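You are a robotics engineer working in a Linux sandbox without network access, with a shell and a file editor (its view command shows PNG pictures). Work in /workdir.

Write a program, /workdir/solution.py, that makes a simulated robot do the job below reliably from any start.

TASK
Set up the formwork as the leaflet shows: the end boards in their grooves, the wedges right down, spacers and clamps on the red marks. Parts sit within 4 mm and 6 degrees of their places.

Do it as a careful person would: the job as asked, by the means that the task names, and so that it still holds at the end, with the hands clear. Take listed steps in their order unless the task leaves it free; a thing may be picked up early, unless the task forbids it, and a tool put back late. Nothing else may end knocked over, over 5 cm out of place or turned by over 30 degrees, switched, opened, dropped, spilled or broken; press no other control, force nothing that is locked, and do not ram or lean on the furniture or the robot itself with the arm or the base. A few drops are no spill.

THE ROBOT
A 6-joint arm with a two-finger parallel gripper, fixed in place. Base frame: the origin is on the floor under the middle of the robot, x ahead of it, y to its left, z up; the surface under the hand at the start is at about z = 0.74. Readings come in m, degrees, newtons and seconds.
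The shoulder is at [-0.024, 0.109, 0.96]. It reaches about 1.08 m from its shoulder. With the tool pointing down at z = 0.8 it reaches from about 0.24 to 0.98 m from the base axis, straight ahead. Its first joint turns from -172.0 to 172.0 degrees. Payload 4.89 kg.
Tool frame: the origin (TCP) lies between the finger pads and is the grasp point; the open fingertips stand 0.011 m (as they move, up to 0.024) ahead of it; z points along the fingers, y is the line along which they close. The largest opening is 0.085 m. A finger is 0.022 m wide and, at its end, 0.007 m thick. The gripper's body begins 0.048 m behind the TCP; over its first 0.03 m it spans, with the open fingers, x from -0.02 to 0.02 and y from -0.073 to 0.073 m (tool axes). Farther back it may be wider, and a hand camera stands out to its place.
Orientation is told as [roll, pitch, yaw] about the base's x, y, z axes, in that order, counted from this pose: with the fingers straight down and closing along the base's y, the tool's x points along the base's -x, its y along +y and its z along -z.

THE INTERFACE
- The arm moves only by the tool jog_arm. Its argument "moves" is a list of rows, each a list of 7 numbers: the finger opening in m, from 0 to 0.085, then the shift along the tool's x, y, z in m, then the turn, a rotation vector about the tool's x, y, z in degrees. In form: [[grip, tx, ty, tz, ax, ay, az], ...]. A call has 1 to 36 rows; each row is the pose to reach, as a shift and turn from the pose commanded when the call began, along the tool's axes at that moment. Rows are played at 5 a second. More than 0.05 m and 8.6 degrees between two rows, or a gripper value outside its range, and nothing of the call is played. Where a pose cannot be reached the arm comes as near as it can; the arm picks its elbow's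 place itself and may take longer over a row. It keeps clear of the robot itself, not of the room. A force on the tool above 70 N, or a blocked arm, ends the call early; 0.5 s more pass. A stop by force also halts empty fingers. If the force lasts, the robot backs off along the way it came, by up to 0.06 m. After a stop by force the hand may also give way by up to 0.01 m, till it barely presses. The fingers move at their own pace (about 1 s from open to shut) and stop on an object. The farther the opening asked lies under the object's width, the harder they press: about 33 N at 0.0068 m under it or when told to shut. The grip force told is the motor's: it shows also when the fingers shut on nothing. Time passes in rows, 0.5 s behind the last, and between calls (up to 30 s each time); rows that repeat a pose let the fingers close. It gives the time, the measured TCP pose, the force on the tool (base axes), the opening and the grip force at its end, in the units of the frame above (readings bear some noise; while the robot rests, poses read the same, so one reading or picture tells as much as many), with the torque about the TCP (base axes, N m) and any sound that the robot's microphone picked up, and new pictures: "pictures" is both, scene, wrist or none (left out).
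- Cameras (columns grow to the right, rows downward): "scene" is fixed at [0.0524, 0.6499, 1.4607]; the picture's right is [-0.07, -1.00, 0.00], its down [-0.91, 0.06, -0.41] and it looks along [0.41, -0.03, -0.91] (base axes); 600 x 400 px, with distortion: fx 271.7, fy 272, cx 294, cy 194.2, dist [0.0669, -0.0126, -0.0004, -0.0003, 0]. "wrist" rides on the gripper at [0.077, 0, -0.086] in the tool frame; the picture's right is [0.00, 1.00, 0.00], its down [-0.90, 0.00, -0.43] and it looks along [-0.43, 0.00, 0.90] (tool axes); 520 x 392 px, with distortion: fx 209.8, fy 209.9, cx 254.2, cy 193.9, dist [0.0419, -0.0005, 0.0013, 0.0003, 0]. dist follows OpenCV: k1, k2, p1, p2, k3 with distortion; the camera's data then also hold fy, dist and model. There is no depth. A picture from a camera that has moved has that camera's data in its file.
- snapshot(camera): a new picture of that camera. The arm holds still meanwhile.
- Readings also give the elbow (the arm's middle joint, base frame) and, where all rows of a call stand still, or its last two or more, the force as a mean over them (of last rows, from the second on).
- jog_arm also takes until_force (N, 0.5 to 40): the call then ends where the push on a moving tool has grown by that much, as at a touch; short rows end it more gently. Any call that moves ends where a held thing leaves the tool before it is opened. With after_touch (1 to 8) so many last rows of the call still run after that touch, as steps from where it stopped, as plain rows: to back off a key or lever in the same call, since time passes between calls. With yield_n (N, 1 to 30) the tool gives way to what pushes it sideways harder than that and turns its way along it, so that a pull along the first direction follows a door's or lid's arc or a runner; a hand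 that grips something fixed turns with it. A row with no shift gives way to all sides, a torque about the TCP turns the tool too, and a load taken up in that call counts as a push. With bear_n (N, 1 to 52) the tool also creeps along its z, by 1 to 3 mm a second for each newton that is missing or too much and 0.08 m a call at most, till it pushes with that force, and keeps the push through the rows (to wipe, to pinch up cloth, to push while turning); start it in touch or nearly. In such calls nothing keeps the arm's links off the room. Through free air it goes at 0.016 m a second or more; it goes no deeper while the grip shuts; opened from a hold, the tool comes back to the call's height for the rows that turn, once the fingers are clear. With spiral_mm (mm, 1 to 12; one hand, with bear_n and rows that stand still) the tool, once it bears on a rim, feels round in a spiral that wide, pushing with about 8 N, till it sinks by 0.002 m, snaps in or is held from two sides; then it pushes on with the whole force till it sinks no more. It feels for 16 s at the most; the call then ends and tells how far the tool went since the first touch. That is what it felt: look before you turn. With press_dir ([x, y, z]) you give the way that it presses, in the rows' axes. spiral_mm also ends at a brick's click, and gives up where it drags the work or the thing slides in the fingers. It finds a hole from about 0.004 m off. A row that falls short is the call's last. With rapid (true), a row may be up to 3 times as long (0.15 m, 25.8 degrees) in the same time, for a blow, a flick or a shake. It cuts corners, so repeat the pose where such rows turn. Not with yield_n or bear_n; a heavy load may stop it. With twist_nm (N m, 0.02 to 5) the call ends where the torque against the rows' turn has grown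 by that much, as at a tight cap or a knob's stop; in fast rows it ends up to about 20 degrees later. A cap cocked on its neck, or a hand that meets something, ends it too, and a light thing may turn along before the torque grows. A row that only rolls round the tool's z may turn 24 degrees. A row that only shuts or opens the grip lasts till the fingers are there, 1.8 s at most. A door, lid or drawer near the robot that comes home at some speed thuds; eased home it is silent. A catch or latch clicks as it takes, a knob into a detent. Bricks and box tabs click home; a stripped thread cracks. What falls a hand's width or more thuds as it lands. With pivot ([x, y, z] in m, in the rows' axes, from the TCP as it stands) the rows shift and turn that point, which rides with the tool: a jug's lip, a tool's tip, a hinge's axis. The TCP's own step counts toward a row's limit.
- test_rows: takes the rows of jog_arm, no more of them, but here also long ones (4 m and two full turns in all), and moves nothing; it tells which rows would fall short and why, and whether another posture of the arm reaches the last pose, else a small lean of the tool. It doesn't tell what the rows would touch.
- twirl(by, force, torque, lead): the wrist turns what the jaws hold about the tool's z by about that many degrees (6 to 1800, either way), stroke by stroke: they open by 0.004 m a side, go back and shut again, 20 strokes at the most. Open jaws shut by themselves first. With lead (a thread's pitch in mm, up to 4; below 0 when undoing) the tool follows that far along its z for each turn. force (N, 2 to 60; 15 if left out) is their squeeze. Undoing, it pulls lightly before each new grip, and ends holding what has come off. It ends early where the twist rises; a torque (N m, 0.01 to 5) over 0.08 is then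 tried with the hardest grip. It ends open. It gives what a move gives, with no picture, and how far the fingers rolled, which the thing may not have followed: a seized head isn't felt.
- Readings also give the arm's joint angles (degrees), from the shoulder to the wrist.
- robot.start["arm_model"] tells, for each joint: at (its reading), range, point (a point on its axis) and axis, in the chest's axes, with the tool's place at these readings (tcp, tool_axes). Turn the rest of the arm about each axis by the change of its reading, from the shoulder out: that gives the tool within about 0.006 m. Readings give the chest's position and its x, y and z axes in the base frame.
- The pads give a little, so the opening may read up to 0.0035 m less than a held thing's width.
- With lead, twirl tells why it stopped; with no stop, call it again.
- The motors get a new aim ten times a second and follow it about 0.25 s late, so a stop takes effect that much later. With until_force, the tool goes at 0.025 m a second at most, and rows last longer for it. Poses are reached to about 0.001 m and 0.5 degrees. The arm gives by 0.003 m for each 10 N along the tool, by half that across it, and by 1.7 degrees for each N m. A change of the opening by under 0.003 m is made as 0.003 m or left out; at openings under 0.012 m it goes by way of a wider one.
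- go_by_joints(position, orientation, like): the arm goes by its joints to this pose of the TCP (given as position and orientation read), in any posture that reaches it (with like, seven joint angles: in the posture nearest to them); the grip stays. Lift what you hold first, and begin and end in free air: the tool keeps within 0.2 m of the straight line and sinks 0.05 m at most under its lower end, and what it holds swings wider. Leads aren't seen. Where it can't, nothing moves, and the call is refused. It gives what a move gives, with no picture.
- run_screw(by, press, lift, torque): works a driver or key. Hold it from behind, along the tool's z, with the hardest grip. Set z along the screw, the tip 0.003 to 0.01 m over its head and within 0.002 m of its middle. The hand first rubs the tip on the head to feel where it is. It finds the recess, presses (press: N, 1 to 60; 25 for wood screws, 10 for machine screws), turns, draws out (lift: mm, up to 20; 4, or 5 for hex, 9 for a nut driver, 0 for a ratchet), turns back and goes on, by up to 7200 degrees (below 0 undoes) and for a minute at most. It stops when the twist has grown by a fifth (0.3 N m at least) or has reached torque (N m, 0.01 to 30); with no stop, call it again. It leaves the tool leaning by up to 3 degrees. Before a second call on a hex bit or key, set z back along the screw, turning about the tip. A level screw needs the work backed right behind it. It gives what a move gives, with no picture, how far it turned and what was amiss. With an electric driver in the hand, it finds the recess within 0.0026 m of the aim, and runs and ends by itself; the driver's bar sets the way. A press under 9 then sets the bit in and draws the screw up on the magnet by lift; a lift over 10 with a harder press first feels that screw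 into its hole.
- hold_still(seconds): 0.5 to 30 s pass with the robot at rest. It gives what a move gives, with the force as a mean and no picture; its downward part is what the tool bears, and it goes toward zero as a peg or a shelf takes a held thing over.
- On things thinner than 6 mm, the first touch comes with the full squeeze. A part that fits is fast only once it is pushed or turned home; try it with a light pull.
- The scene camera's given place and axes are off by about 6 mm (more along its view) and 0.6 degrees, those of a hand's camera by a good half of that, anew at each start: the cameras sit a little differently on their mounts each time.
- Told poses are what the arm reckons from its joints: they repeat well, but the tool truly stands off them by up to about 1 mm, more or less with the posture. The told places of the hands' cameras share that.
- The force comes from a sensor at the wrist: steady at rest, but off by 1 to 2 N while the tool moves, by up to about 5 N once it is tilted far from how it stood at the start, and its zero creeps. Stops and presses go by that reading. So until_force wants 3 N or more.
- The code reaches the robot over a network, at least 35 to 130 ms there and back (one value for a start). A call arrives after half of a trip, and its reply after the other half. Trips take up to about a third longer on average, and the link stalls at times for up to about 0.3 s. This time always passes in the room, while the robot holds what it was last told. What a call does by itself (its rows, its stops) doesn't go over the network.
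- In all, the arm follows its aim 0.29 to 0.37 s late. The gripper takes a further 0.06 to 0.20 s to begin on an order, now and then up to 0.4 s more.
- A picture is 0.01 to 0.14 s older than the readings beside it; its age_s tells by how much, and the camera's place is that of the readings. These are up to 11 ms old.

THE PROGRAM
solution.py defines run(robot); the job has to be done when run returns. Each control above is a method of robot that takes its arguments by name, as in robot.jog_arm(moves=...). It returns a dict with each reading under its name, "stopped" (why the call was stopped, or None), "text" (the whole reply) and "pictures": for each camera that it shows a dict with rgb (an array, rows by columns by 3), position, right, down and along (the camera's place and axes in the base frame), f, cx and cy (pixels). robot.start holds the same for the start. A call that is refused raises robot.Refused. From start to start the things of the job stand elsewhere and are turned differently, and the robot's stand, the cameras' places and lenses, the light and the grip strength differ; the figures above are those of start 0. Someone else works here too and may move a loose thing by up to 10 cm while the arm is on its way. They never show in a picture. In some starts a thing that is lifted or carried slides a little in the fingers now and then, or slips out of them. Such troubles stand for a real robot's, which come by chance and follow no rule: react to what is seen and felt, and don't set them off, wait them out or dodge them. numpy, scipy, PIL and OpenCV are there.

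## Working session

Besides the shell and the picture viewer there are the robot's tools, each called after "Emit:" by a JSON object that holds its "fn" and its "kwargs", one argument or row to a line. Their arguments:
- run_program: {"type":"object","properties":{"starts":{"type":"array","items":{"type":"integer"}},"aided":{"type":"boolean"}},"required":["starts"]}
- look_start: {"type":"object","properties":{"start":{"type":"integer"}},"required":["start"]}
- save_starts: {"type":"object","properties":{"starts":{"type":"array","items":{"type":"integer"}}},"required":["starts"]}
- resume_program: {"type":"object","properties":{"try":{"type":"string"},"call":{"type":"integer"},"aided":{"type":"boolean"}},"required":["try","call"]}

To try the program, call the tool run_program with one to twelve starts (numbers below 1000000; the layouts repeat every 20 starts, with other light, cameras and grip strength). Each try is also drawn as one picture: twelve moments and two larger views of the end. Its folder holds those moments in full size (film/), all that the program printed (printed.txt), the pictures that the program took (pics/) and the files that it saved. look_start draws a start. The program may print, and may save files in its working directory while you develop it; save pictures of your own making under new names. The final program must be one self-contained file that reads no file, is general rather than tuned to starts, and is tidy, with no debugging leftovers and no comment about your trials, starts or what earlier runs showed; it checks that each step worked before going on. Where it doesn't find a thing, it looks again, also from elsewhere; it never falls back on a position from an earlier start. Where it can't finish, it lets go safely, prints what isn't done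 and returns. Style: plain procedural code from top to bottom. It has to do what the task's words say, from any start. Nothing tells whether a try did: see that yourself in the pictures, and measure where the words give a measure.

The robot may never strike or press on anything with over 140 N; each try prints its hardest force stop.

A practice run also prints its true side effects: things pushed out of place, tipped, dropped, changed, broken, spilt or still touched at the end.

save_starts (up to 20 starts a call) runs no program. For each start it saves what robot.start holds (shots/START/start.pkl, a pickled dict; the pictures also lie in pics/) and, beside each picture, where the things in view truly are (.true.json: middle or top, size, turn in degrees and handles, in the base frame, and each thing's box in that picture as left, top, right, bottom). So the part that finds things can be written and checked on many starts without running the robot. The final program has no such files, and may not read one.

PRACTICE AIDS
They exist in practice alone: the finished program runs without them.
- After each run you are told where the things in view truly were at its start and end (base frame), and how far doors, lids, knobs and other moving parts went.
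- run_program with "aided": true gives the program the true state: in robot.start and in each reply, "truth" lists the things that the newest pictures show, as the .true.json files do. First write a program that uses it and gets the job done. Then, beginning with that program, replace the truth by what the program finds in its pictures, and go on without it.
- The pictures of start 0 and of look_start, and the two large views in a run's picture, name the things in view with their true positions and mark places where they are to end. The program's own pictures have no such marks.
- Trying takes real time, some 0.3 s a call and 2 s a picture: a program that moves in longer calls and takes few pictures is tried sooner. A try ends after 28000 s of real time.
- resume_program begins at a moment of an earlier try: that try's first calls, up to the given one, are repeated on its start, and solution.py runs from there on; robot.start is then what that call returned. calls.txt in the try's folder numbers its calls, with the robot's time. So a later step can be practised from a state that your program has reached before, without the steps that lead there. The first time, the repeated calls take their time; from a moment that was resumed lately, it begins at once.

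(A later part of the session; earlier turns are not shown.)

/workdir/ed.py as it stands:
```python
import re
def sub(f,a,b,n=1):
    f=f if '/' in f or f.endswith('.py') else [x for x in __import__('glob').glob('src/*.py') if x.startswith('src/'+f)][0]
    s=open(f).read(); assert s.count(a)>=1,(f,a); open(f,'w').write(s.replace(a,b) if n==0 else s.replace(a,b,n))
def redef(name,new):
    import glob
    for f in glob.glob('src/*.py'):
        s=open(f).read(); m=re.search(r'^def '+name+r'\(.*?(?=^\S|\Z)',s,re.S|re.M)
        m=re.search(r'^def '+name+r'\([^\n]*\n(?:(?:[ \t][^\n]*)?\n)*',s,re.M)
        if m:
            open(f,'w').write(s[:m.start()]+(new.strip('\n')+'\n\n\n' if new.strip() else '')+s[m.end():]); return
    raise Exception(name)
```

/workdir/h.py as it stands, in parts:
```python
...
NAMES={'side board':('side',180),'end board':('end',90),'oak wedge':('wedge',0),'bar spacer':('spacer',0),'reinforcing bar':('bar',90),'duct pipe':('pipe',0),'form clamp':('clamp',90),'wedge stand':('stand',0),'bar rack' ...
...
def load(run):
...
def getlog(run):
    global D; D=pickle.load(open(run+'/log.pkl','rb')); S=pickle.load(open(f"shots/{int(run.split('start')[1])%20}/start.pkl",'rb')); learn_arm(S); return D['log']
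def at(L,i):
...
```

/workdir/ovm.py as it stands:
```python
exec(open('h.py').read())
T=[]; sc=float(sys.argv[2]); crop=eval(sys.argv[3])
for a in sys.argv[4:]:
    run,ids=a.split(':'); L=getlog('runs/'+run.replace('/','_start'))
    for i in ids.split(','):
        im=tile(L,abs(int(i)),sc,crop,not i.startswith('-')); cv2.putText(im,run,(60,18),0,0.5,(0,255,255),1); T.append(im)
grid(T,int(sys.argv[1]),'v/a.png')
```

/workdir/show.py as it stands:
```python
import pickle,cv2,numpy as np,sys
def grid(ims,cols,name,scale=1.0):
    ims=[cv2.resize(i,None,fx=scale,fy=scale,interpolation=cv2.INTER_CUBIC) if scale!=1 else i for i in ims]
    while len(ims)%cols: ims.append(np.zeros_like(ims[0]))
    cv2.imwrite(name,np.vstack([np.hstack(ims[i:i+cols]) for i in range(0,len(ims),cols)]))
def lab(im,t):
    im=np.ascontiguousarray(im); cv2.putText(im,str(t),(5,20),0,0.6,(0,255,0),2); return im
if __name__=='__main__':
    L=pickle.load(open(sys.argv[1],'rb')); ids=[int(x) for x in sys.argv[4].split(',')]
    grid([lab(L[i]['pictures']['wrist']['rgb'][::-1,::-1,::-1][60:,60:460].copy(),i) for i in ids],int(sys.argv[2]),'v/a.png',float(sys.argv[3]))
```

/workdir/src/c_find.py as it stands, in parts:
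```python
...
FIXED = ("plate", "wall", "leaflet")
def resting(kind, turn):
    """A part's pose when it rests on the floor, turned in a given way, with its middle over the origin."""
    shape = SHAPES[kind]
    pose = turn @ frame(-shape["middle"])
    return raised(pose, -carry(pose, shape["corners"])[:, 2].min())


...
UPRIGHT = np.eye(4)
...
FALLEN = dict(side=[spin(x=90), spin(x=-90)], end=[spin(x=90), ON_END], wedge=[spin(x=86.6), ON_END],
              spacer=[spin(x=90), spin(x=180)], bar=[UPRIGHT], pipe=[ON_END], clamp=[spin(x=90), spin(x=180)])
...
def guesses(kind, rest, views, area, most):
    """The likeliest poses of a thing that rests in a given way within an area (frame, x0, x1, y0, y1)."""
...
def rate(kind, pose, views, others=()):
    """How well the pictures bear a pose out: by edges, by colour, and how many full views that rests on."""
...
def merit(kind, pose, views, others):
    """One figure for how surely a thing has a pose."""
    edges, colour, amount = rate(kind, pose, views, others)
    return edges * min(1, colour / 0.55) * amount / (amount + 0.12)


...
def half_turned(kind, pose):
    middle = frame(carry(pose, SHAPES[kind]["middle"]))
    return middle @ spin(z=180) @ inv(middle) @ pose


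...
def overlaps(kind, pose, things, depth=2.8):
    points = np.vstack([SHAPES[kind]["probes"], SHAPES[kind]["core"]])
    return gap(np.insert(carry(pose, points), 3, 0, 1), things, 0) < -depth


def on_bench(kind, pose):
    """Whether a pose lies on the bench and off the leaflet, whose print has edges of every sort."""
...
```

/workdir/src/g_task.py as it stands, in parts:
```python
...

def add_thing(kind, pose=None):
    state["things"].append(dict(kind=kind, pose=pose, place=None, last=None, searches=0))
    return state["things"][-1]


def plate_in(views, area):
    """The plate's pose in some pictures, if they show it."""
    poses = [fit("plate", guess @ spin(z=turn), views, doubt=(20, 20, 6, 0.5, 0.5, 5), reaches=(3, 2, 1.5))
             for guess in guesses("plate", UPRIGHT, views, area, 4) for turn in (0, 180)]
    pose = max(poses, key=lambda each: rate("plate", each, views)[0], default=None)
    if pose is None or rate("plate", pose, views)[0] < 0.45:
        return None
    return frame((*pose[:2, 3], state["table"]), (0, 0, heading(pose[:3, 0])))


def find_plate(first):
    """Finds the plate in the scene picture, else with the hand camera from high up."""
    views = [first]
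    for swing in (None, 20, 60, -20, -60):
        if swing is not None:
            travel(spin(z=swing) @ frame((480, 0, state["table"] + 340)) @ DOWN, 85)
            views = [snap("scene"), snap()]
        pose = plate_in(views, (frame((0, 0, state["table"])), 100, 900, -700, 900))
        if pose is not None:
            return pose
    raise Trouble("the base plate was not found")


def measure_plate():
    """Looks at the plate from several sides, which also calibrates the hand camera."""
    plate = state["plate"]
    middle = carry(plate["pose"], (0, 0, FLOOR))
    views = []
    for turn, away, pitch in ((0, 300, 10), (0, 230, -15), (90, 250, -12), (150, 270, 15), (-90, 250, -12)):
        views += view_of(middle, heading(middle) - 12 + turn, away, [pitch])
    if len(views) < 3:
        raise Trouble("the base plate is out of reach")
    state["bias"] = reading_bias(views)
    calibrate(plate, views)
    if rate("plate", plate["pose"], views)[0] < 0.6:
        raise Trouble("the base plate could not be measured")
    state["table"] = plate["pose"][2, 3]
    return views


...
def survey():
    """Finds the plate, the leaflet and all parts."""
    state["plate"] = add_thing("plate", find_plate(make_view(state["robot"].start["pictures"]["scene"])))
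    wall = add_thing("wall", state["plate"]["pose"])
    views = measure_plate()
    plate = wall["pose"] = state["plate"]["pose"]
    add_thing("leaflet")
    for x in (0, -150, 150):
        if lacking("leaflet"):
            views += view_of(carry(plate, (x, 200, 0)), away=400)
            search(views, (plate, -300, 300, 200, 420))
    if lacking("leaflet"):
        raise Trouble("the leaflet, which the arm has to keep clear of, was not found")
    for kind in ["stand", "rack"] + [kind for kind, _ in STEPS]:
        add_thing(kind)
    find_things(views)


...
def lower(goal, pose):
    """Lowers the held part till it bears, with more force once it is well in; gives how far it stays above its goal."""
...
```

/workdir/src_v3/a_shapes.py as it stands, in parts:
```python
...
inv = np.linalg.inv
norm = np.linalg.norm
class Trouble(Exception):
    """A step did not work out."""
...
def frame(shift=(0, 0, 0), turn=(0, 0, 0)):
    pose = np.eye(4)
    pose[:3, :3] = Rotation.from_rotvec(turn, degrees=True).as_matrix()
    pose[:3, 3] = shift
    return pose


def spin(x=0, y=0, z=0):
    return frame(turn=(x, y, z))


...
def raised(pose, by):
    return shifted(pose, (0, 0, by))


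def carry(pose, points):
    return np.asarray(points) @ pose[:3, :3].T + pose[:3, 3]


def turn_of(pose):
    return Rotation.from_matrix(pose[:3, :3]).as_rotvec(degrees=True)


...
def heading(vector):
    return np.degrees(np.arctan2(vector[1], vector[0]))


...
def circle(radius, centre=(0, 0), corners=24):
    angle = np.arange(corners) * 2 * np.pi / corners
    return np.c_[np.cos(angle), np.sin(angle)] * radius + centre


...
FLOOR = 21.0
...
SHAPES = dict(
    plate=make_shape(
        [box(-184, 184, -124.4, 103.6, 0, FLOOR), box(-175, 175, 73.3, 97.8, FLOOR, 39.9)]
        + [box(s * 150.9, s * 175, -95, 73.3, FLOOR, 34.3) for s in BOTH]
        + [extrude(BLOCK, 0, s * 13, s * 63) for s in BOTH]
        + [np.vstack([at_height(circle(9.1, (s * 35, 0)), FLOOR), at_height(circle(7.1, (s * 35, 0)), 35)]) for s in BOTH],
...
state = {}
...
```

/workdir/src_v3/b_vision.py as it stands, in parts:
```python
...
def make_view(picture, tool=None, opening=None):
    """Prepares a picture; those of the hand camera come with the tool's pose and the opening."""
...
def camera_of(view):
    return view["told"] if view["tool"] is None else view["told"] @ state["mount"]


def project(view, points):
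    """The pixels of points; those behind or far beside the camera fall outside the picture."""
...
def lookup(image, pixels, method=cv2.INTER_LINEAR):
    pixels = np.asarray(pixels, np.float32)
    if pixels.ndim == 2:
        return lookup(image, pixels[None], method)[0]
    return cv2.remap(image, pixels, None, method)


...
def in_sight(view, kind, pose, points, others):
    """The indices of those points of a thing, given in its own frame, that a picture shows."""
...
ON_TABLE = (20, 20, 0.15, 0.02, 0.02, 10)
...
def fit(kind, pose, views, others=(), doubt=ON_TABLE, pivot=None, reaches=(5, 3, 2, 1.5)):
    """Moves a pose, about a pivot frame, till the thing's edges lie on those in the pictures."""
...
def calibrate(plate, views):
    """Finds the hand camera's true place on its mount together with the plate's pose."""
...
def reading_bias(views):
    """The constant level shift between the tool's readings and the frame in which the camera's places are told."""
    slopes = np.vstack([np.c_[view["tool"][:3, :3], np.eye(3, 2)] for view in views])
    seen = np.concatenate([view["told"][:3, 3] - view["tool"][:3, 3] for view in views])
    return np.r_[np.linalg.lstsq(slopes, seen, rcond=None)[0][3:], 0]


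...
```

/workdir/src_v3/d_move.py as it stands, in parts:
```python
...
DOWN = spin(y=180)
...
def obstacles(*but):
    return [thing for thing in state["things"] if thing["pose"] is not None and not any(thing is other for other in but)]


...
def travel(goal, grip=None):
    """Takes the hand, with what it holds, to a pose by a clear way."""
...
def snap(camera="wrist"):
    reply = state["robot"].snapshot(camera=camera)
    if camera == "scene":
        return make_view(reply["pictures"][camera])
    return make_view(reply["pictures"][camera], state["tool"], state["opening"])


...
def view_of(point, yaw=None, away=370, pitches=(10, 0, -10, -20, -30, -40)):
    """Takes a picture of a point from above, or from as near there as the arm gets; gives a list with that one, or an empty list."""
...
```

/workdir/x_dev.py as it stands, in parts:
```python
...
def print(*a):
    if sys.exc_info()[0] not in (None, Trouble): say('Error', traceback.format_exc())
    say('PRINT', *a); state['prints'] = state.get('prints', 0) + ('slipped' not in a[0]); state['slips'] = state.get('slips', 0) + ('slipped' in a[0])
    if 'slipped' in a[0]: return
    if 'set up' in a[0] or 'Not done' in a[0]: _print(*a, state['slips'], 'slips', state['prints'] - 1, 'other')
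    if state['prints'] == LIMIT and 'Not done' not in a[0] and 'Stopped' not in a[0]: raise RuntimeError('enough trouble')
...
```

```bash
cd /workdir && python - <<'E'
from ed import *
sub('g','rate("plate", pose, views)[0] < 0.45','rate("plate", pose, views)[0] < 0.58')
redef('find_plate','')
redef('measure_plate','''
def measure_plate(rough):
    """Looks at the plate from several sides, which also calibrates the hand camera; gives the pictures if they bear it out."""
    middle = carry(rough, (0, 0, FLOOR))
    views = []
    for turn, away, pitch in ((0, 300, 10), (0, 230, -15), (90, 250, -12), (150, 270, 15), (-90, 250, -12)):
        views += view_of(middle, heading(middle) - 12 + turn, away, [pitch])
    for view in views if len(views) > 2 else ():
        plate = dict(pose=plate_in([view], (rough, -120, 120, -120, 120)))
        if plate["pose"] is not None:
            calibrate(plate, views)
            if rate("plate", plate["pose"], views)[0] > 0.65:
                state["plate"].update(plate)
                state.update(bias=reading_bias(views), table=plate["pose"][2, 3])
                return views
            state["mount"] = np.eye(4)
    return None


def find_plate():
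    """Finds the plate in the scene picture, else with the hand camera from high up; gives the pictures that measure it."""
    views = [make_view(state["robot"].start["pictures"]["scene"])]
    for swing in (None, 20, 60, -20, -60):
        if swing is not None:
            travel(spin(z=swing) @ frame((480, 0, state["table"] + 340)) @ DOWN, 85)
            views = [snap("scene"), snap()]
        rough = plate_in(views, (frame((0, 0, state["table"])), 100, 900, -700, 900))
        for thing in state["things"]:
            thing["pose"] = rough
        if rough is not None and (close := measure_plate(rough)):
            return close
    raise Trouble("the base plate was not found")
''')
sub('g','''    state["plate"] = add_thing("plate", find_plate(make_view(state["robot"].start["pictures"]["scene"])))
    wall = add_thing("wall", state["plate"]["pose"])
    views = measure_plate()
''','''    state["plate"], wall = add_thing("plate"), add_thing("wall")
    views = find_plate()
''')
sub('g','''def add_thing(kind, pose=None):
    state["things"].append(dict(kind=kind, pose=pose,''','''def add_thing(kind):
    state["things"].append(dict(kind=kind, pose=None,''')
E
grep -n "add_thing" src/*.py
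cat > t34.py <<'E'
exec(open('h.py').read())
for run in sys.argv[1:]:
    L=getlog(run); i0=next(i for i,e in enumerate(L) if e['things'] and e['things'][0]['pose'] is not None); V=[at(L,i) for i in range(i0,i0+5)]; p0=L[i0]['things'][0]['pose']
    t0=time.time(); out=[]
    for v in V:
        state['mount']=np.eye(4)
        p=plate_in([v],(p0,-120,120,-120,120))
        if p is None: out.append('None'); continue
        pl=dict(pose=p); calibrate(pl,V); out.append('%.2f/%.1f'%(rate('plate',pl['pose'],V)[0],norm(pl['pose'][:3,3]-D['plate']['pose'][:3,3])))
    print(run[5:],i0,(inv(pl['pose'])@p0)[:2,3].round(),*out,f'{time.time()-t0:.0f}s',flush=True)
E
export OMP_NUM_THREADS=1 OPENBLAS_NUM_THREADS=1; (python t34.py runs/018_* runs/015_* > /tmp/a.txt & python t34.py runs/017_* runs/012_start2* > /tmp/b.txt; wait; cat /tmp/a.txt /tmp/b.txt)
```

```text
src/g_task.py:8:def add_thing(kind):
src/g_task.py:133:    state["plate"], wall = add_thing("plate"), add_thing("wall")
src/g_task.py:136:    add_thing("leaflet")
src/g_task.py:144:        add_thing(kind)
018_start72 0 [-5. -1.] 0.87/0.0 0.87/0.0 0.87/0.0 0.87/0.0 0.87/0.0 16s
018_start73 0 [14. -2.] 0.86/0.0 None None 0.86/0.0 None 9s
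018_start74 0 [0. 2.] 0.88/0.0 0.88/0.0 0.88/0.0 0.88/0.0 0.88/0.0 18s
018_start75 0 [8. 4.] 0.87/0.0 0.87/0.0 0.87/0.0 0.87/0.0 0.87/0.0 16s
018_start76 0 [ -7. -13.] 0.86/0.0 0.86/0.0 0.86/0.0 0.86/0.0 0.86/0.0 16s
018_start77 0 [-2.  2.] 0.83/0.0 0.83/0.0 0.83/0.0 0.83/0.0 0.83/0.0 17s
018_start78 0 [-13.   5.] 0.86/0.0 0.86/0.0 0.86/0.0 0.86/0.0 0.86/0.0 14s
018_start79 0 [ 4. 17.] 0.83/32.5 0.83/32.5 0.83/32.5 0.83/32.5 0.83/32.5 12s
015_start43 0 [-3. -4.] 0.87/0.0 0.87/0.0 0.87/0.0 0.87/0.0 0.87/0.0 12s
015_start46 0 [1. 2.] 0.87/0.0 0.87/0.0 0.87/0.0 0.87/0.0 0.87/0.0 12s
015_start48 0 [-8. -3.] 0.87/0.0 0.87/0.0 0.87/0.0 0.87/0.0 0.87/0.0 12s
015_start49 0 [8. 1.] 0.88/0.0 0.88/0.0 0.88/0.0 0.88/0.0 0.88/0.0 12s
015_start51 0 [-4.  1.] 0.87/0.0 0.87/0.0 0.87/0.0 0.87/0.0 0.87/0.0 12s
015_start54 0 [-11.   2.] 0.86/0.0 0.86/0.0 0.86/0.0 0.86/0.0 0.86/0.0 13s
015_start57 0 [10.  9.] 0.86/0.0 0.86/0.0 0.86/0.0 0.86/0.0 0.86/0.0 16s
015_start59 0 [-5. -6.] 0.86/0.0 0.86/0.0 0.86/0.0 0.86/0.0 0.86/0.0 17s
017_start60 0 [4. 1.] 0.87/0.0 0.87/0.0 0.87/0.0 0.87/0.0 0.87/0.0 16s
017_start61 0 [-13.   3.] 0.84/0.0 0.84/0.0 0.84/0.0 0.84/0.0 0.84/0.0 16s
017_start62 0 [ 1. -4.] 0.84/0.0 0.84/0.0 0.84/0.0 0.84/0.0 0.84/0.0 17s
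017_start63 0 [ 0. -6.] 0.86/0.0 0.86/0.0 0.86/0.0 0.86/0.0 0.86/0.0 16s
017_start64 2 [ 5. -5.] 0.83/0.0 0.83/0.0 0.83/0.0 0.83/0.0 0.83/0.0 16s
017_start65 0 [18.  6.] 0.86/0.0 0.86/0.0 0.86/0.0 0.86/0.0 0.86/0.0 17s
017_start66 0 [-6. -7.] 0.87/0.0 0.87/0.0 0.87/0.0 0.87/0.0 0.87/0.0 13s
017_start67 0 [-4. -3.] 0.82/0.0 0.82/0.0 0.82/0.0 0.82/0.0 0.82/0.0 12s
017_start68 0 [7. 1.] 0.84/0.0 0.84/0.0 0.84/0.0 0.84/0.0 0.84/0.0 12s
017_start69 0 [ 3. 10.] 0.88/0.0 0.88/0.0 0.88/0.0 0.88/0.0 0.88/0.0 12s
017_start70 0 [-1. -2.] 0.88/0.0 0.88/0.0 0.88/0.0 0.88/0.0 0.88/0.0 12s
017_start71 0 [2. 5.] 0.87/0.0 0.87/0.0 0.87/0.0 0.87/0.0 0.87/0.0 11s
012_start20 0 [-575. -178.] None None None None None 3s
012_start21 0 [ 2. -4.] 0.83/0.0 0.83/0.0 0.83/0.0 0.83/0.0 0.83/0.0 12s
012_start22 0 [ 3. -2.] 0.82/0.0 0.82/0.0 0.82/0.0 0.82/0.0 0.82/0.0 15s
012_start24 0 [ 8. -6.] 0.84/0.0 0.84/0.0 0.84/0.0 0.84/0.0 0.84/0.0 17s
012_start25 0 [-2. -2.] 0.82/0.0 0.82/0.0 0.82/0.0 0.82/0.0 0.82/0.0 17s
012_start26 0 [-5.  4.] 0.83/0.0 0.83/0.0 0.83/0.0 0.83/0.0 0.83/0.0 17s
012_start28 0 [1. 5.] 0.88/0.0 0.88/0.0 0.88/0.0 0.88/0.0 0.88/0.0 17s
```

```bash
cd /workdir && python ovm.py 3 1 "(0,520,0,392)" 018/78:143,156,214,152,153,145
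```

```text
(no output)
```

View /workdir/v/a.png

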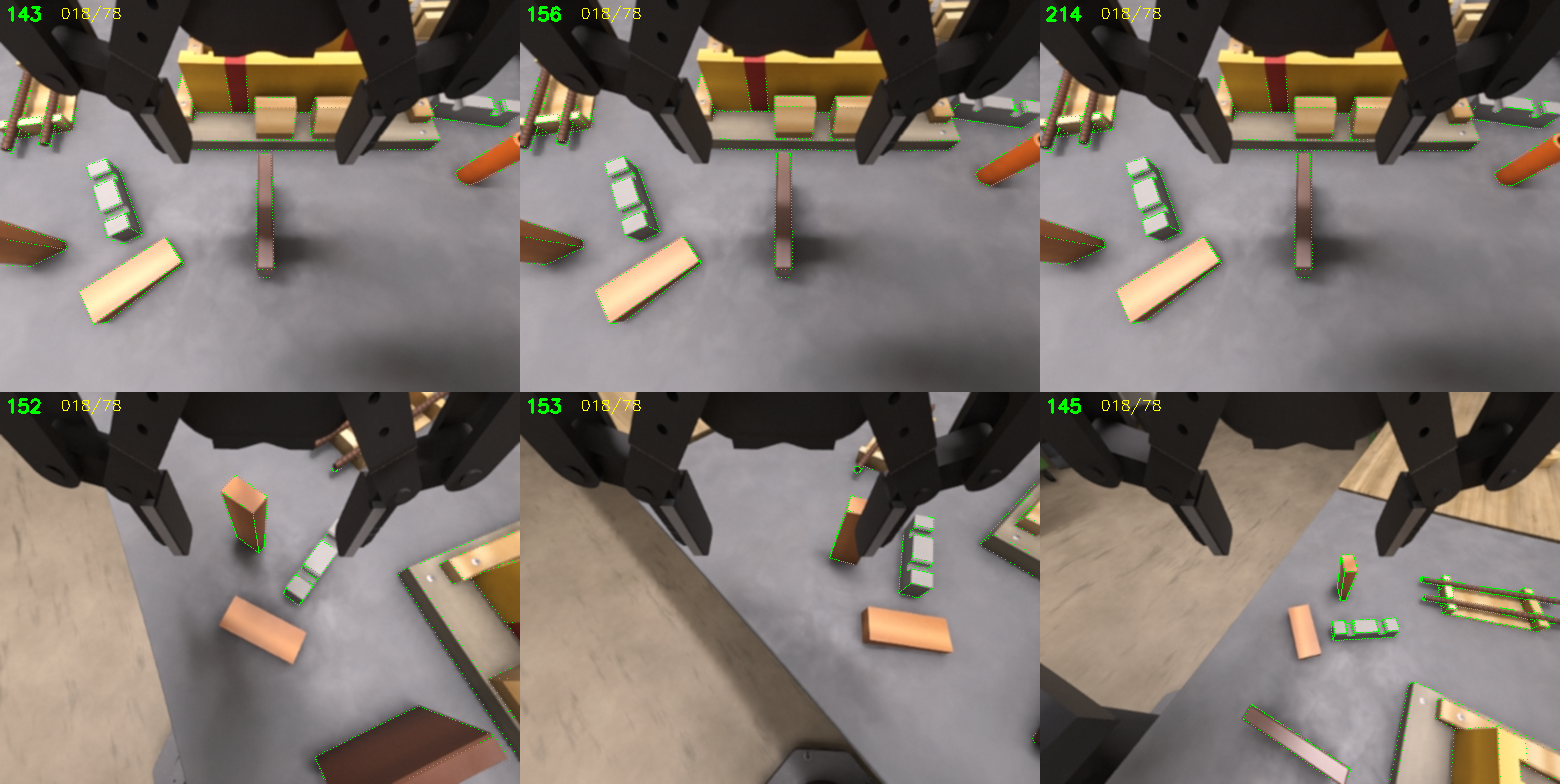

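```bash
cd /workdir && cat > t35.py <<'E'
exec(open('h.py').read())
TN=NAMES
R=[]
for run in sys.argv[2:]:
    L=getlog(run)
    for i,e in enumerate(L):
        if e['camera']!='wrist' or e['held'] or i<16 or not e['truth']: continue
        v=None
        for j,t in enumerate(e['things']):
            if t['kind'] in FIXED or t['pose'] is None or t['place']: continue
            if norm(e['tool'][:3,3]-t['pose'][:3,3])>420: continue
            fallen=abs(t['pose'][2,2])<.9 and t['kind']!='bar'
            d=min([norm(np.array(x['centre'])*1000-carry(t['pose'],SHAPES[t['kind']]['middle'])) for x in e['truth'] if TN.get(x['name'],[0])[0]==t['kind']]+[999])
            if not fallen and d<4 and i%3: continue
            v=v or at(L,i); t=state['things'][j]; o=obstacles(t); k=t['kind']
            if norm(camera_of(v)[:3,3]-t['pose'][:3,3])>400 or rate(k,t['pose'],[v],o)[2]<0.3: continue
            p=fit(k,t['pose'],[v],o,(2,2,.15,.02,.02,2),reaches=(4,3,2,1.5))
            shape=SHAPES[k]; toward = carry(inv(p), camera_of(v)[:3, 3]) - shape["skin"]
            skin=shape['skin'][(toward * shape["facing"]).sum(1) > 0.3 * norm(toward, axis=1)]; skin=skin[in_sight(v,k,p,skin,o)]
            px=project(v,carry(p,skin))
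            if len(px): R.append(dict(run=run[5:],i=i,kind=k,fallen=fallen,d=d,rate=rate(k,p,[v],o),chroma=lookup(v['chroma'],px),rgb=lookup(v['image'],px)))
pickle.dump(R,open(sys.argv[1],'wb'))
E
export OMP_NUM_THREADS=1 OPENBLAS_NUM_THREADS=1; (python t35.py /tmp/r1.pkl runs/018_start7[2-8] runs/011_start1* & python t35.py /tmp/r2.pkl runs/015_* runs/011_start[257]; wait)
python - <<'E'
import pickle,numpy as np
np.set_printoptions(precision=2,suppress=True,linewidth=160)
R=pickle.load(open('/tmp/r1.pkl','rb'))+pickle.load(open('/tmp/r2.pkl','rb'))
for k in 'side end wedge spacer bar pipe clamp stand rack'.split():
  for f in (0,1):
    S=[r for r in R if r['kind']==k and r['fallen']==f and r['d']<4]
    if not S: continue
    a=np.array([r['rate'] for r in S]); c=np.array([np.median(r['chroma'],0) for r in S])
    print(k,f,len(S),'edges',np.percentile(a[:,0],[1,5,50]),'col',np.percentile(a[:,1],[1,5,20,50]),'rg',np.percentile(c[:,0],[1,5,50,99]),'gb',np.percentile(c[:,1],[1,5,50,99]))
S=[r for r in R if 8<r['d']<999]
print(len(S),sorted([(round(r['rate'][0],2),round(r['rate'][1],2),r['kind'],round(r['d']),r['run'],r['i']) for r in S])[::-1][:14])
E
head -c 600 runs/012_start20/trace.txt; python ovm.py 3 1 "(0,520,0,392)" 012/20:0,1,2
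```

```text
side 0 75 edges [0.63 0.67 0.85] col [0.64 0.73 0.76 0.81] rg [0.05 0.09 0.24 0.31] gb [0.41 0.49 0.64 0.95]
side 1 46 edges [0.68 0.72 0.87] col [0.71 0.72 0.78 0.81] rg [0.09 0.13 0.26 0.32] gb [0.46 0.49 0.74 1.04]
end 0 127 edges [0.65 0.68 0.84] col [0.47 0.57 0.72 0.9 ] rg [0.1  0.15 0.35 0.41] gb [0.03 0.05 0.21 0.28]
end 1 72 edges [0.64 0.73 0.84] col [0.25 0.62 0.78 0.97] rg [0.16 0.2  0.32 0.43] gb [0.05 0.08 0.16 0.3 ]
wedge 0 196 edges [0.43 0.58 0.8 ] col [0.   0.8  0.87 0.95] rg [0.21 0.3  0.38 0.43] gb [0.2  0.29 0.42 0.56]
wedge 1 210 edges [0.58 0.71 0.83] col [0.   0.2  0.85 0.96] rg [0.11 0.19 0.37 0.44] gb [0.19 0.23 0.45 0.56]
spacer 0 317 edges [0.39 0.58 0.69] col [0.61 0.91 1.   1.  ] rg [-0.02 -0.    0.01  0.05] gb [-0.01  0.02  0.04  0.06]
spacer 1 41 edges [0.4  0.44 0.65] col [0.81 0.88 0.94 1.  ] rg [0.   0.01 0.01 0.04] gb [0.02 0.03 0.04 0.07]
bar 0 201 edges [0.51 0.56 0.76] col [0.82 0.9  0.94 0.97] rg [0.23 0.24 0.27 0.3 ] gb [0.15 0.18 0.24 0.3 ]
pipe 0 266 edges [0.73 0.82 0.91] col [0.31 0.75 0.88 0.94] rg [0.46 0.64 0.72 0.76] gb [0.41 0.57 0.81 0.97]
pipe 1 4 edges [0.87 0.87 0.88] col [0.52 0.55 0.69 0.9 ] rg [0.48 0.5  0.67 0.75] gb [0.55 0.59 0.96 1.02]
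clamp 0 260 edges [0.47 0.56 0.75] col [0.81 0.99 1.   1.  ] rg [-0.02 -0.01  0.    0.05] gb [-0.04 -0.01  0.02  0.06]
clamp 1 5 edges [0.66 0.66 0.73] col [1. 1. 1. 1.] rg [-0.03 -0.03 -0.    0.  ] gb [0.01 0.01 0.02 0.02]
stand 0 235 edges [0.56 0.7  0.85] col [0.18 0.56 0.8  0.94] rg [0.01 0.09 0.16 0.21] gb [0.11 0.22 0.32 0.38]
rack 0 106 edges [0.56 0.58 0.66] col [0.72 0.83 0.89 0.94] rg [0.08 0.11 0.15 0.19] gb [0.24 0.25 0.29 0.36]
67 [(np.float64(0.83), np.float64(1.0), 'bar', 14, '011_start2', 56), (np.float64(0.81), np.float64(0.99), 'bar', 14, '011_start2', 43), (np.float64(0.8), np.float64(0.98), 'bar', 14, '011_start2', 51), (np.float64(0.79), np.float64(0.99), 'bar', 14, '011_start2', 38), (np.float64(0.7), np.float64(0.99), 'bar', 13, '011_start2', 51), (np.float64(0.69), np.float64(0.94), 'bar', 13, '011_start2', 38), (np.float64(0.65), np.float64(0.88), 'bar', 14, '011_start2', 60), (np.float64(0.63), np.float64(0.92), 'end', 25, '011_start5', 31), (np.float64(0.62), np.float64(0.87), 'bar', 14, '011_start2', 68), (np.float64(0.59), np.float64(0.87), 'bar', 14, '011_start2', 47), (np.float64(0.54), np.float64(0.69), 'bar', 13, '011_start2', 37), (np.float64(0.53), np.float64(0.79), 'bar', 14, '011_start2', 50), (np.float64(0.53), np.float64(0.78), 'bar', 14, '011_start2', 63), (np.float64(0.53), np.float64(0.78), 'bar', 14, '011_start2', 37)]
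[41 c13 p6] search 2s 
      leaflet [ 30.7 301.5   0. ] [-0.   0.   3.3] lacking []
[73 c33 p16] search 39s lacking []
[73 c33 p16] === fill ('side', 1)
[73 c33 p16] take side [-231.8    7.9   35.1] up[-0.0, -0.0, 1.0] cost 2.2 grasp [20.  -0.  72.3] slant 0 20.8 36.8
[120 c40 p17]   taken 20.8 40.3 [ 0.2  0.3 -2.2]
[128 c44 p19]   lined [-0.1 -0.1 -0.1] goal ('side', 1) slant 0
[131 c45 p19]   steer 1 [-0.3 -0.3 -0.3][-0.3 -0.  -0.2]
[134 c46 p19]   lower 0.6 [-0.1  1.   0.7][ 0.3  0.2 -0.2] [ 0.2  0.  -1.4]
[144 c52 p21]   inspect side ('side', 1) [0.4 0.7 0. ][-0.  -0.  -0.1]
[144 c52 p21]
```

View /workdir/v/a.png

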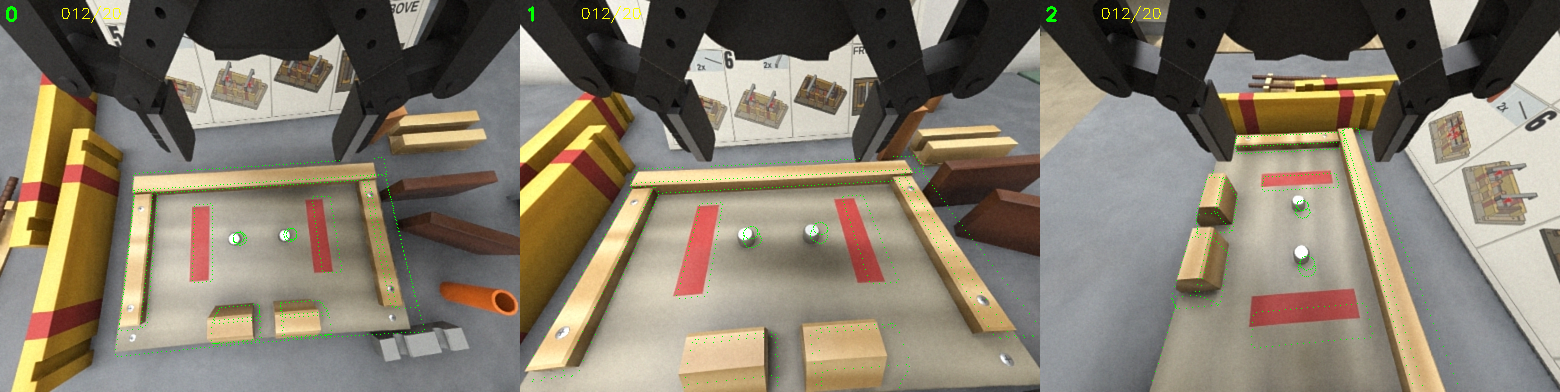

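```bash
cd /workdir && cat > t36.py <<'E'
exec(open('h.py').read())
out={}
for run in sorted(glob.glob('runs/01[2578]_*')):
    L=getlog(run); i0=next(i for i,e in enumerate(L) if e['things'] and e['things'][0]['pose'] is not None)
    if len(L)<8: 
        V=[at(L,i) for i in range(5)]; p0=L[0]['things'][0]['pose']; pl=dict(pose=plate_in(V[:1],(p0,-120,120,-120,120))); calibrate(pl,V); m,p=state['mount'],pl['pose']
    else: m,p=L[-1]['mount'],D['plate']['pose']
    out[run[5:]]=dict(L=[{k:e[k] for k in('pic','tool','opening')} for e in L[i0:i0+5]],rough=L[i0]['things'][0]['pose'],mount=m,plate=p)
pickle.dump(out,open('cal.pkl','wb'))
M=np.array([np.r_[o['mount'][:3,3],turn_of(o['mount'])] for o in out.values()]); print(len(M),M.std(0),abs(M).max(0)); print(out['012_start20']['mount'][:3,3],out['018_start73']['mount'][:3,3])
R=np.array([np.r_[(inv(o['plate'])@o['rough'])[:2,3],turn_of(inv(o['plate'])@o['rough'])[2]] for o in out.values()]); print(R.std(0),abs(R).max(0))
E
python t36.py
```

```text
40 [1.92 1.76 4.29 0.21 0.18 0.28] [ 4.73  4.34 13.09  0.49  0.48  0.83]
[ -0.93  -1.36 -13.09] [  1.76   3.51 -10.15]
[6.66 5.55 0.46] [18.2  16.59  1.04]
```

```bash
cd /workdir && python - <<'E'
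from ed import *
redef('plate_in','''
def plate_in(views, ground, bounds):
    """The plate's pose in some pictures, or None. A camera that is off along its view makes it seem higher or lower."""
    poses = [fit("plate", guess @ spin(z=turn), views, doubt=(20, 20, 8, 0.5, 0.5, 5), reaches=(4, 3, 2, 1.5))
             for rise in (0, -10, 10) for guess in guesses("plate", UPRIGHT, views, (raised(ground, rise), *bounds), 3) for turn in (0, 180)]
    pose = max(poses, key=lambda each: rate("plate", each, views)[0], default=None)
    if pose is None or rate("plate", pose, views)[0] < 0.58:
        return None
    return frame((*pose[:2, 3], state["table"]), (0, 0, heading(pose[:3, 0])))
''')
sub('g','plate_in([view], (rough, -120, 120, -120, 120))','plate_in([view], rough, (-120, 120, -120, 120))')
sub('g','plate_in(views, (frame((0, 0, state["table"])), 100, 900, -700, 900))','plate_in(views, frame((0, 0, state["table"])), (100, 900, -700, 900))')
E
cat > t37.py <<'E'
exec(open('h.py').read())
C=pickle.load(open('cal.pkl','rb')); rng=np.random.default_rng(int(sys.argv[1])); keys=list(C)[int(sys.argv[1])%2::2]
for k in keys:
    o=C[k]; V=[make_view(e['pic'],e['tool'],e['opening']) for e in o['L']]
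    e=rng.normal(0,1,6)*(3.5,3.5,0,.4,.4,.5); e[2]=rng.choice([-1,1])*rng.uniform(8,18); M=frame(e[:3],e[3:])
    for v in V: v['told']=v['told']@o['mount']@inv(M)
    rough=o['plate']@frame((*rng.normal(0,14,2),0),(0,0,rng.normal(0,1))); rough[2,3]=740
    state.update(table=740.,things=[],plate={},mount=np.eye(4)); it=iter(V); n=[0]
    view_of=lambda *a:[next(it)]
    _c=calibrate
    def calibrate(p,v): n[0]+=1; _c(p,v)
    t0=time.time(); r=measure_plate(rough); calibrate=_c
    print(k,e.round(1),n[0],r and ('%.2f %.2f'%(norm(state['plate']['pose'][:3,3]-o['plate'][:3,3]),norm(state['mount'][:3,3]-M[:3,3]))),f'{time.time()-t0:.0f}s',flush=True)
E
export OMP_NUM_THREADS=1 OPENBLAS_NUM_THREADS=1; (python t37.py 0 > /tmp/a.txt & python t37.py 1 > /tmp/b.txt; wait; cat /tmp/a.txt /tmp/b.txt)
```

```text
Traceback (most recent call last):
  File "/workdir/t37.py", line 4, in <module>
    o=C[k]; V=[make_view(e['pic'],e['tool'],e['opening']) for e in o['L']]
               ~~~~~~~~~^^^^^^^^^^^^^^^^^^^^^^^^^^^^^^^^^
  File "src/b_vision.py", line 20, in make_view
    blank(view, carry(tool, piece), 5)
    ~~~~~^^^^^^^^^^^^^^^^^^^^^^^^^^^^^
  File "src/b_vision.py", line 45, in blank
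    pixels = project(view, corners)
  File "src/b_vision.py", line 33, in project
    local = carry(inv(camera_of(view)), points)
                      ~~~~~~~~~^^^^^^
  File "src/b_vision.py", line 28, in camera_of
    return view["told"] if view["tool"] is None else view["told"] @ state["mount"]
                                                                    ~~~~~^^^^^^^^^
KeyError: 'mount'
Traceback (most recent call last):
  File "/workdir/t37.py", line 4, in <module>
    o=C[k]; V=[make_view(e['pic'],e['tool'],e['opening']) for e in o['L']]
               ~~~~~~~~~^^^^^^^^^^^^^^^^^^^^^^^^^^^^^^^^^
  File "src/b_vision.py", line 20, in make_view
    blank(view, carry(tool, piece), 5)
    ~~~~~^^^^^^^^^^^^^^^^^^^^^^^^^^^^^
  File "src/b_vision.py", line 45, in blank
    pixels = project(view, corners)
  File "src/b_vision.py", line 33, in project
    local = carry(inv(camera_of(view)), points)
                      ~~~~~~~~~^^^^^^
  File "src/b_vision.py", line 28, in camera_of
    return view["told"] if view["tool"] is None else view["told"] @ state["mount"]
                                                                    ~~~~~^^^^^^^^^
KeyError: 'mount'
```

```bash
cd /workdir && sed -i "s/    o=C\[k\]; V=/    state['mount']=np.eye(4); o=C[k]; V=/" t37.py && export OMP_NUM_THREADS=1 OPENBLAS_NUM_THREADS=1; (python t37.py 0 > /tmp/a.txt & python t37.py 1 > /tmp/b.txt; wait; cat /tmp/a.txt /tmp/b.txt) | awk '{gsub(/ +/," "); print}'
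```

```text
012_start20 [ 0.4 -0.5 15.3 0. -0.2 0.2] 1 0.07 0.08 5s
012_start22 [ 0.1 -8.1 13.4 -0.5 -0.3 -0.3] 1 0.09 0.14 5s
012_start25 [ 4.8 -2.3 14.9 0.4 0. -0.4] 1 0.06 0.06 5s
012_start28 [-0.6 1.9 17.3 0.1 -0.3 -0.1] 1 0.04 0.04 5s
012_start33 [ 4.7 2.7 -16.3 -0.1 0.6 1. ] 1 0.03 0.04 5s
012_start37 [ 2.3 -4.5 -8.5 0.2 0.3 -0.6] 1 0.02 0.03 5s
015_start43 [-1.7 1.2 14.3 0.6 0.5 0.3] 1 0.04 0.05 5s
015_start48 [ 6.4 -4.6 -13.3 0.4 0. 1. ] 1 0.04 0.07 5s
015_start51 [-4.5 2.2 16.6 0.5 -0.3 0.8] 1 0.01 0.03 5s
015_start57 [ 3.6 0.6 -17.2 -0.5 -0.6 0.3] 1 0.05 0.08 5s
017_start60 [ -4.5 -2.5 -15.6 -0.9 0.2 -0.3] 1 0.02 0.05 5s
017_start62 [ 5. 2.5 -10.6 0.5 0.3 0.4] 1 0.02 0.04 5s
017_start64 [ -5. 0.9 -16.2 -0.4 -0.4 0.1] 1 0.08 0.09 5s
017_start66 [ 4. -8.3 -8.4 0.1 0.2 0.2] 1 0.00 0.01 5s
017_start68 [-0.4 -2.8 9.3 -0.1 0. -0.4] 1 0.02 0.06 5s
017_start70 [-4.2 -8.4 16.6 -0.1 -0.2 -0.1] 1 0.06 0.09 5s
018_start72 [ 5.8 3.2 17.3 0. 0.4 0.2] 1 0.04 0.04 5s
018_start74 [-0.8 -0.7 13.6 0.2 -0.1 -0.2] 1 0.01 0.01 5s
018_start76 [-1.7 -6.8 13.9 0.4 -0. -0.1] 1 0.06 0.07 5s
018_start78 [-2.3 -2.1 11.9 0.3 0.3 -0.2] 1 0.05 0.07 5s
012_start21 [ 1.2 2.9 -12.1 -0.5 0.4 0.2] 1 0.03 0.03 5s
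012_start24 [ 1.9 -2.6 12. -0.2 0.2 0. ] 1 0.05 0.08 5s
012_start26 [-1. 4.5 9.6 -1.1 -0.8 -0.1] 4 0.04 0.06 21s
012_start31 [-1.3 7.1 -8.6 0.3 -0.2 -0.8] 1 0.04 0.08 5s
012_start34 [-0.3 -3.3 14.8 0. 0. -0.3] 1 0.08 0.11 5s
012_start38 [-1.8 3.1 10.7 0.4 -0. -0.6] 1 0.02 0.04 5s
015_start46 [-3.9 0.7 12.8 0.1 0.3 -0.8] 1 0.03 0.06 5s
015_start49 [ 0.9 3.1 -10.5 -0.6 -0. -0.2] 1 0.01 0.02 5s
015_start54 [ 3.1 2.4 12. -0. 0.2 0.2] 1 0.03 0.04 5s
015_start59 [ -7.9 -0.5 -16.7 -0.6 0.1 -0.3] 1 0.04 0.06 5s
017_start61 [ 1.3 -3.1 15.6 0.7 -0. -0.3] 1 0.06 0.07 5s
017_start63 [ -2.5 1.6 -11.7 0.3 0.6 -0.8] 1 0.04 0.08 5s
017_start65 [-4.4 2.1 15.9 -0.2 -0.1 0.3] 1 0.03 0.03 5s
017_start67 [-3.3 0. 13.1 -0.4 0.6 -0. ] 1 0.05 0.11 5s
017_start69 [ 1.5 1. 15.3 0.3 -0.2 -0.5] 1 0.03 0.03 5s
017_start71 [ -4.1 0.6 -11.1 -0. 0.4 -0.1] 1 0.03 0.04 5s
018_start73 [ 6.9 0.7 8.2 -0.1 -0. 0.1] 1 0.05 0.05 5s
018_start75 [-4.1 2.2 18. 0.2 0.1 -0.5] 1 0.01 0.04 5s
018_start77 [ -2.7 0.3 -12.8 0.1 -0.2 0.6] 1 0.04 0.05 5s
018_start79 [ 0.6 1.9 -10.9 0.7 0.8 -0.5] 1 0.06 0.11 5s
```

```bash
cd /workdir && cat > t38.py <<'E'
exec(open('h.py').read())
L=getlog('runs/018_start78'); true=[t for t in L[156]['things'] if t['kind']=='wedge' and abs(t['pose'][2,2])<.5][0]['pose']
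for end in (149,180,246):
    V=[at(L,i) for i in range(end-5,end)]; K=obstacles()
    print(end,[np.round(rate('wedge',true,[v],K),2) for v in V],merit('wedge',true,V,K))
    spot=carry(true,SHAPES['wedge']['middle']); area=(frame((*spot[:2],state['table'])),-230,230,-230,230)
    rest=resting('wedge',FALLEN['wedge'][0])
    G=guesses('wedge',rest,V,area,6); print([round(norm(carry(g,SHAPES['wedge']['middle'])-spot)) for g in G],[on_bench('wedge',g) for g in G])
    for g in G[:1]:
        for s in (g,half_turned('wedge',g)):
            p=fit('wedge',s,V,K,np.add(ON_TABLE,(0,0,3,0,0,0)),reaches=(3,2,1.5)); print('   ',merit('wedge',p,V,K),carry(p,SHAPES['wedge']['middle'])-spot,overlaps('wedge',p,K))
E
python t38.py; python ovm.py 5 0.7 "(0,520,0,392)" 018/78:175,176,177,178,179
```

```text
149 [array([0.77, 0.36, 1.27]), array([0.83, 0.36, 1.24]), array([0.85, 0.52, 1.06]), array([0.93, 0.01, 1.  ]), array([0.77, 0.01, 1.27])] 0.3788462803729079
[1, 34, 280, 270, 33, 290] [True, True, True, True, True, True]
    0.36696922755750955 [ 0.05  0.56 -2.94] False
    0.38004795251777723 [ 0.19  0.12 -0.03] False
180 [array([0.89, 0.11, 0.51]), array([0.81, 0.18, 1.23]), array([0.8 , 0.48, 1.24]), array([0.82, 0.46, 1.11]), array([0.89, 0.46, 0.98])] 0.5373568757410003
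[2, 34, 35, 135, 314, 320] [True, True, True, True, True, True]
    0.46426745602273956 [ 0.12 -0.02  0.51] False
    0.5305051431427307 [ 0.42 -0.39  0.38] False
246 [array([0.77, 0.22, 1.27]), array([0.83, 0.15, 1.24]), array([0.85, 0.45, 1.06]), array([0.93, 0.07, 1.  ]), array([0.77, 0.01, 1.27])] 0.26657934784026294
[294, 1, 33, 271, 280, 259] [True, True, True, True, True, True]
    0.0010542574381794591 [230.49 192.3   -4.51] False
    0.012443637184388569 [222.33 186.7    1.84] True
```

```bash
cd /workdir && python - <<'E'
import pickle,numpy as np,cv2
R=pickle.load(open('/tmp/r1.pkl','rb'))+pickle.load(open('/tmp/r2.pkl','rb'))
im=np.full((700,1400,3),255,np.uint8)
P=lambda c,o=0:(int(60+o+c[0]*700),int(640-c[1]*700))
col=dict(wedge=(0,0,255),stand=(0,160,0),rack=(0,200,120),end=(200,0,0),bar=(0,0,0),pipe=(0,140,255),side=(0,200,220),spacer=(150,150,150),clamp=(200,0,200))
COLOURS = dict(stand=(0.03, 0.28, 0.13, 0.56), side=(-0.1, 0.42, 0.33, 2), end=(0.08, 0.56, -0.08, 0.28), wedge=(0.24, 0.52, 0.2, 0.7),
               spacer=(-0.07, 0.08, -0.09, 0.12), bar=(0.1, 0.4, 0.04, 0.45), pipe=(0.48, 1.1, 0.33, 1.5))
for o in (0,700):
  for k,b in COLOURS.items(): cv2.rectangle(im,P((b[0],b[2]),o),P((min(b[1],.85),b[3]),o),col[k],1)
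  for x in np.arange(0,.9,.1): cv2.putText(im,'%.1f'%x,P((x,-.07),o),0,.4,0); cv2.putText(im,'%.1f'%x,P((-.08,x),o),0,.4,0)
for r in R:
    if r['d']<4:
        cv2.circle(im,P(np.median(r['chroma'],0)),2,col[r['kind']],-1)
        if r['rate'][1]<.55:
            for c in r['chroma'][::3]: cv2.circle(im,P(c,700),1,col[r['kind']],-1)
cv2.imwrite('v/a.png',im)
E
```

```text
(no output)
```

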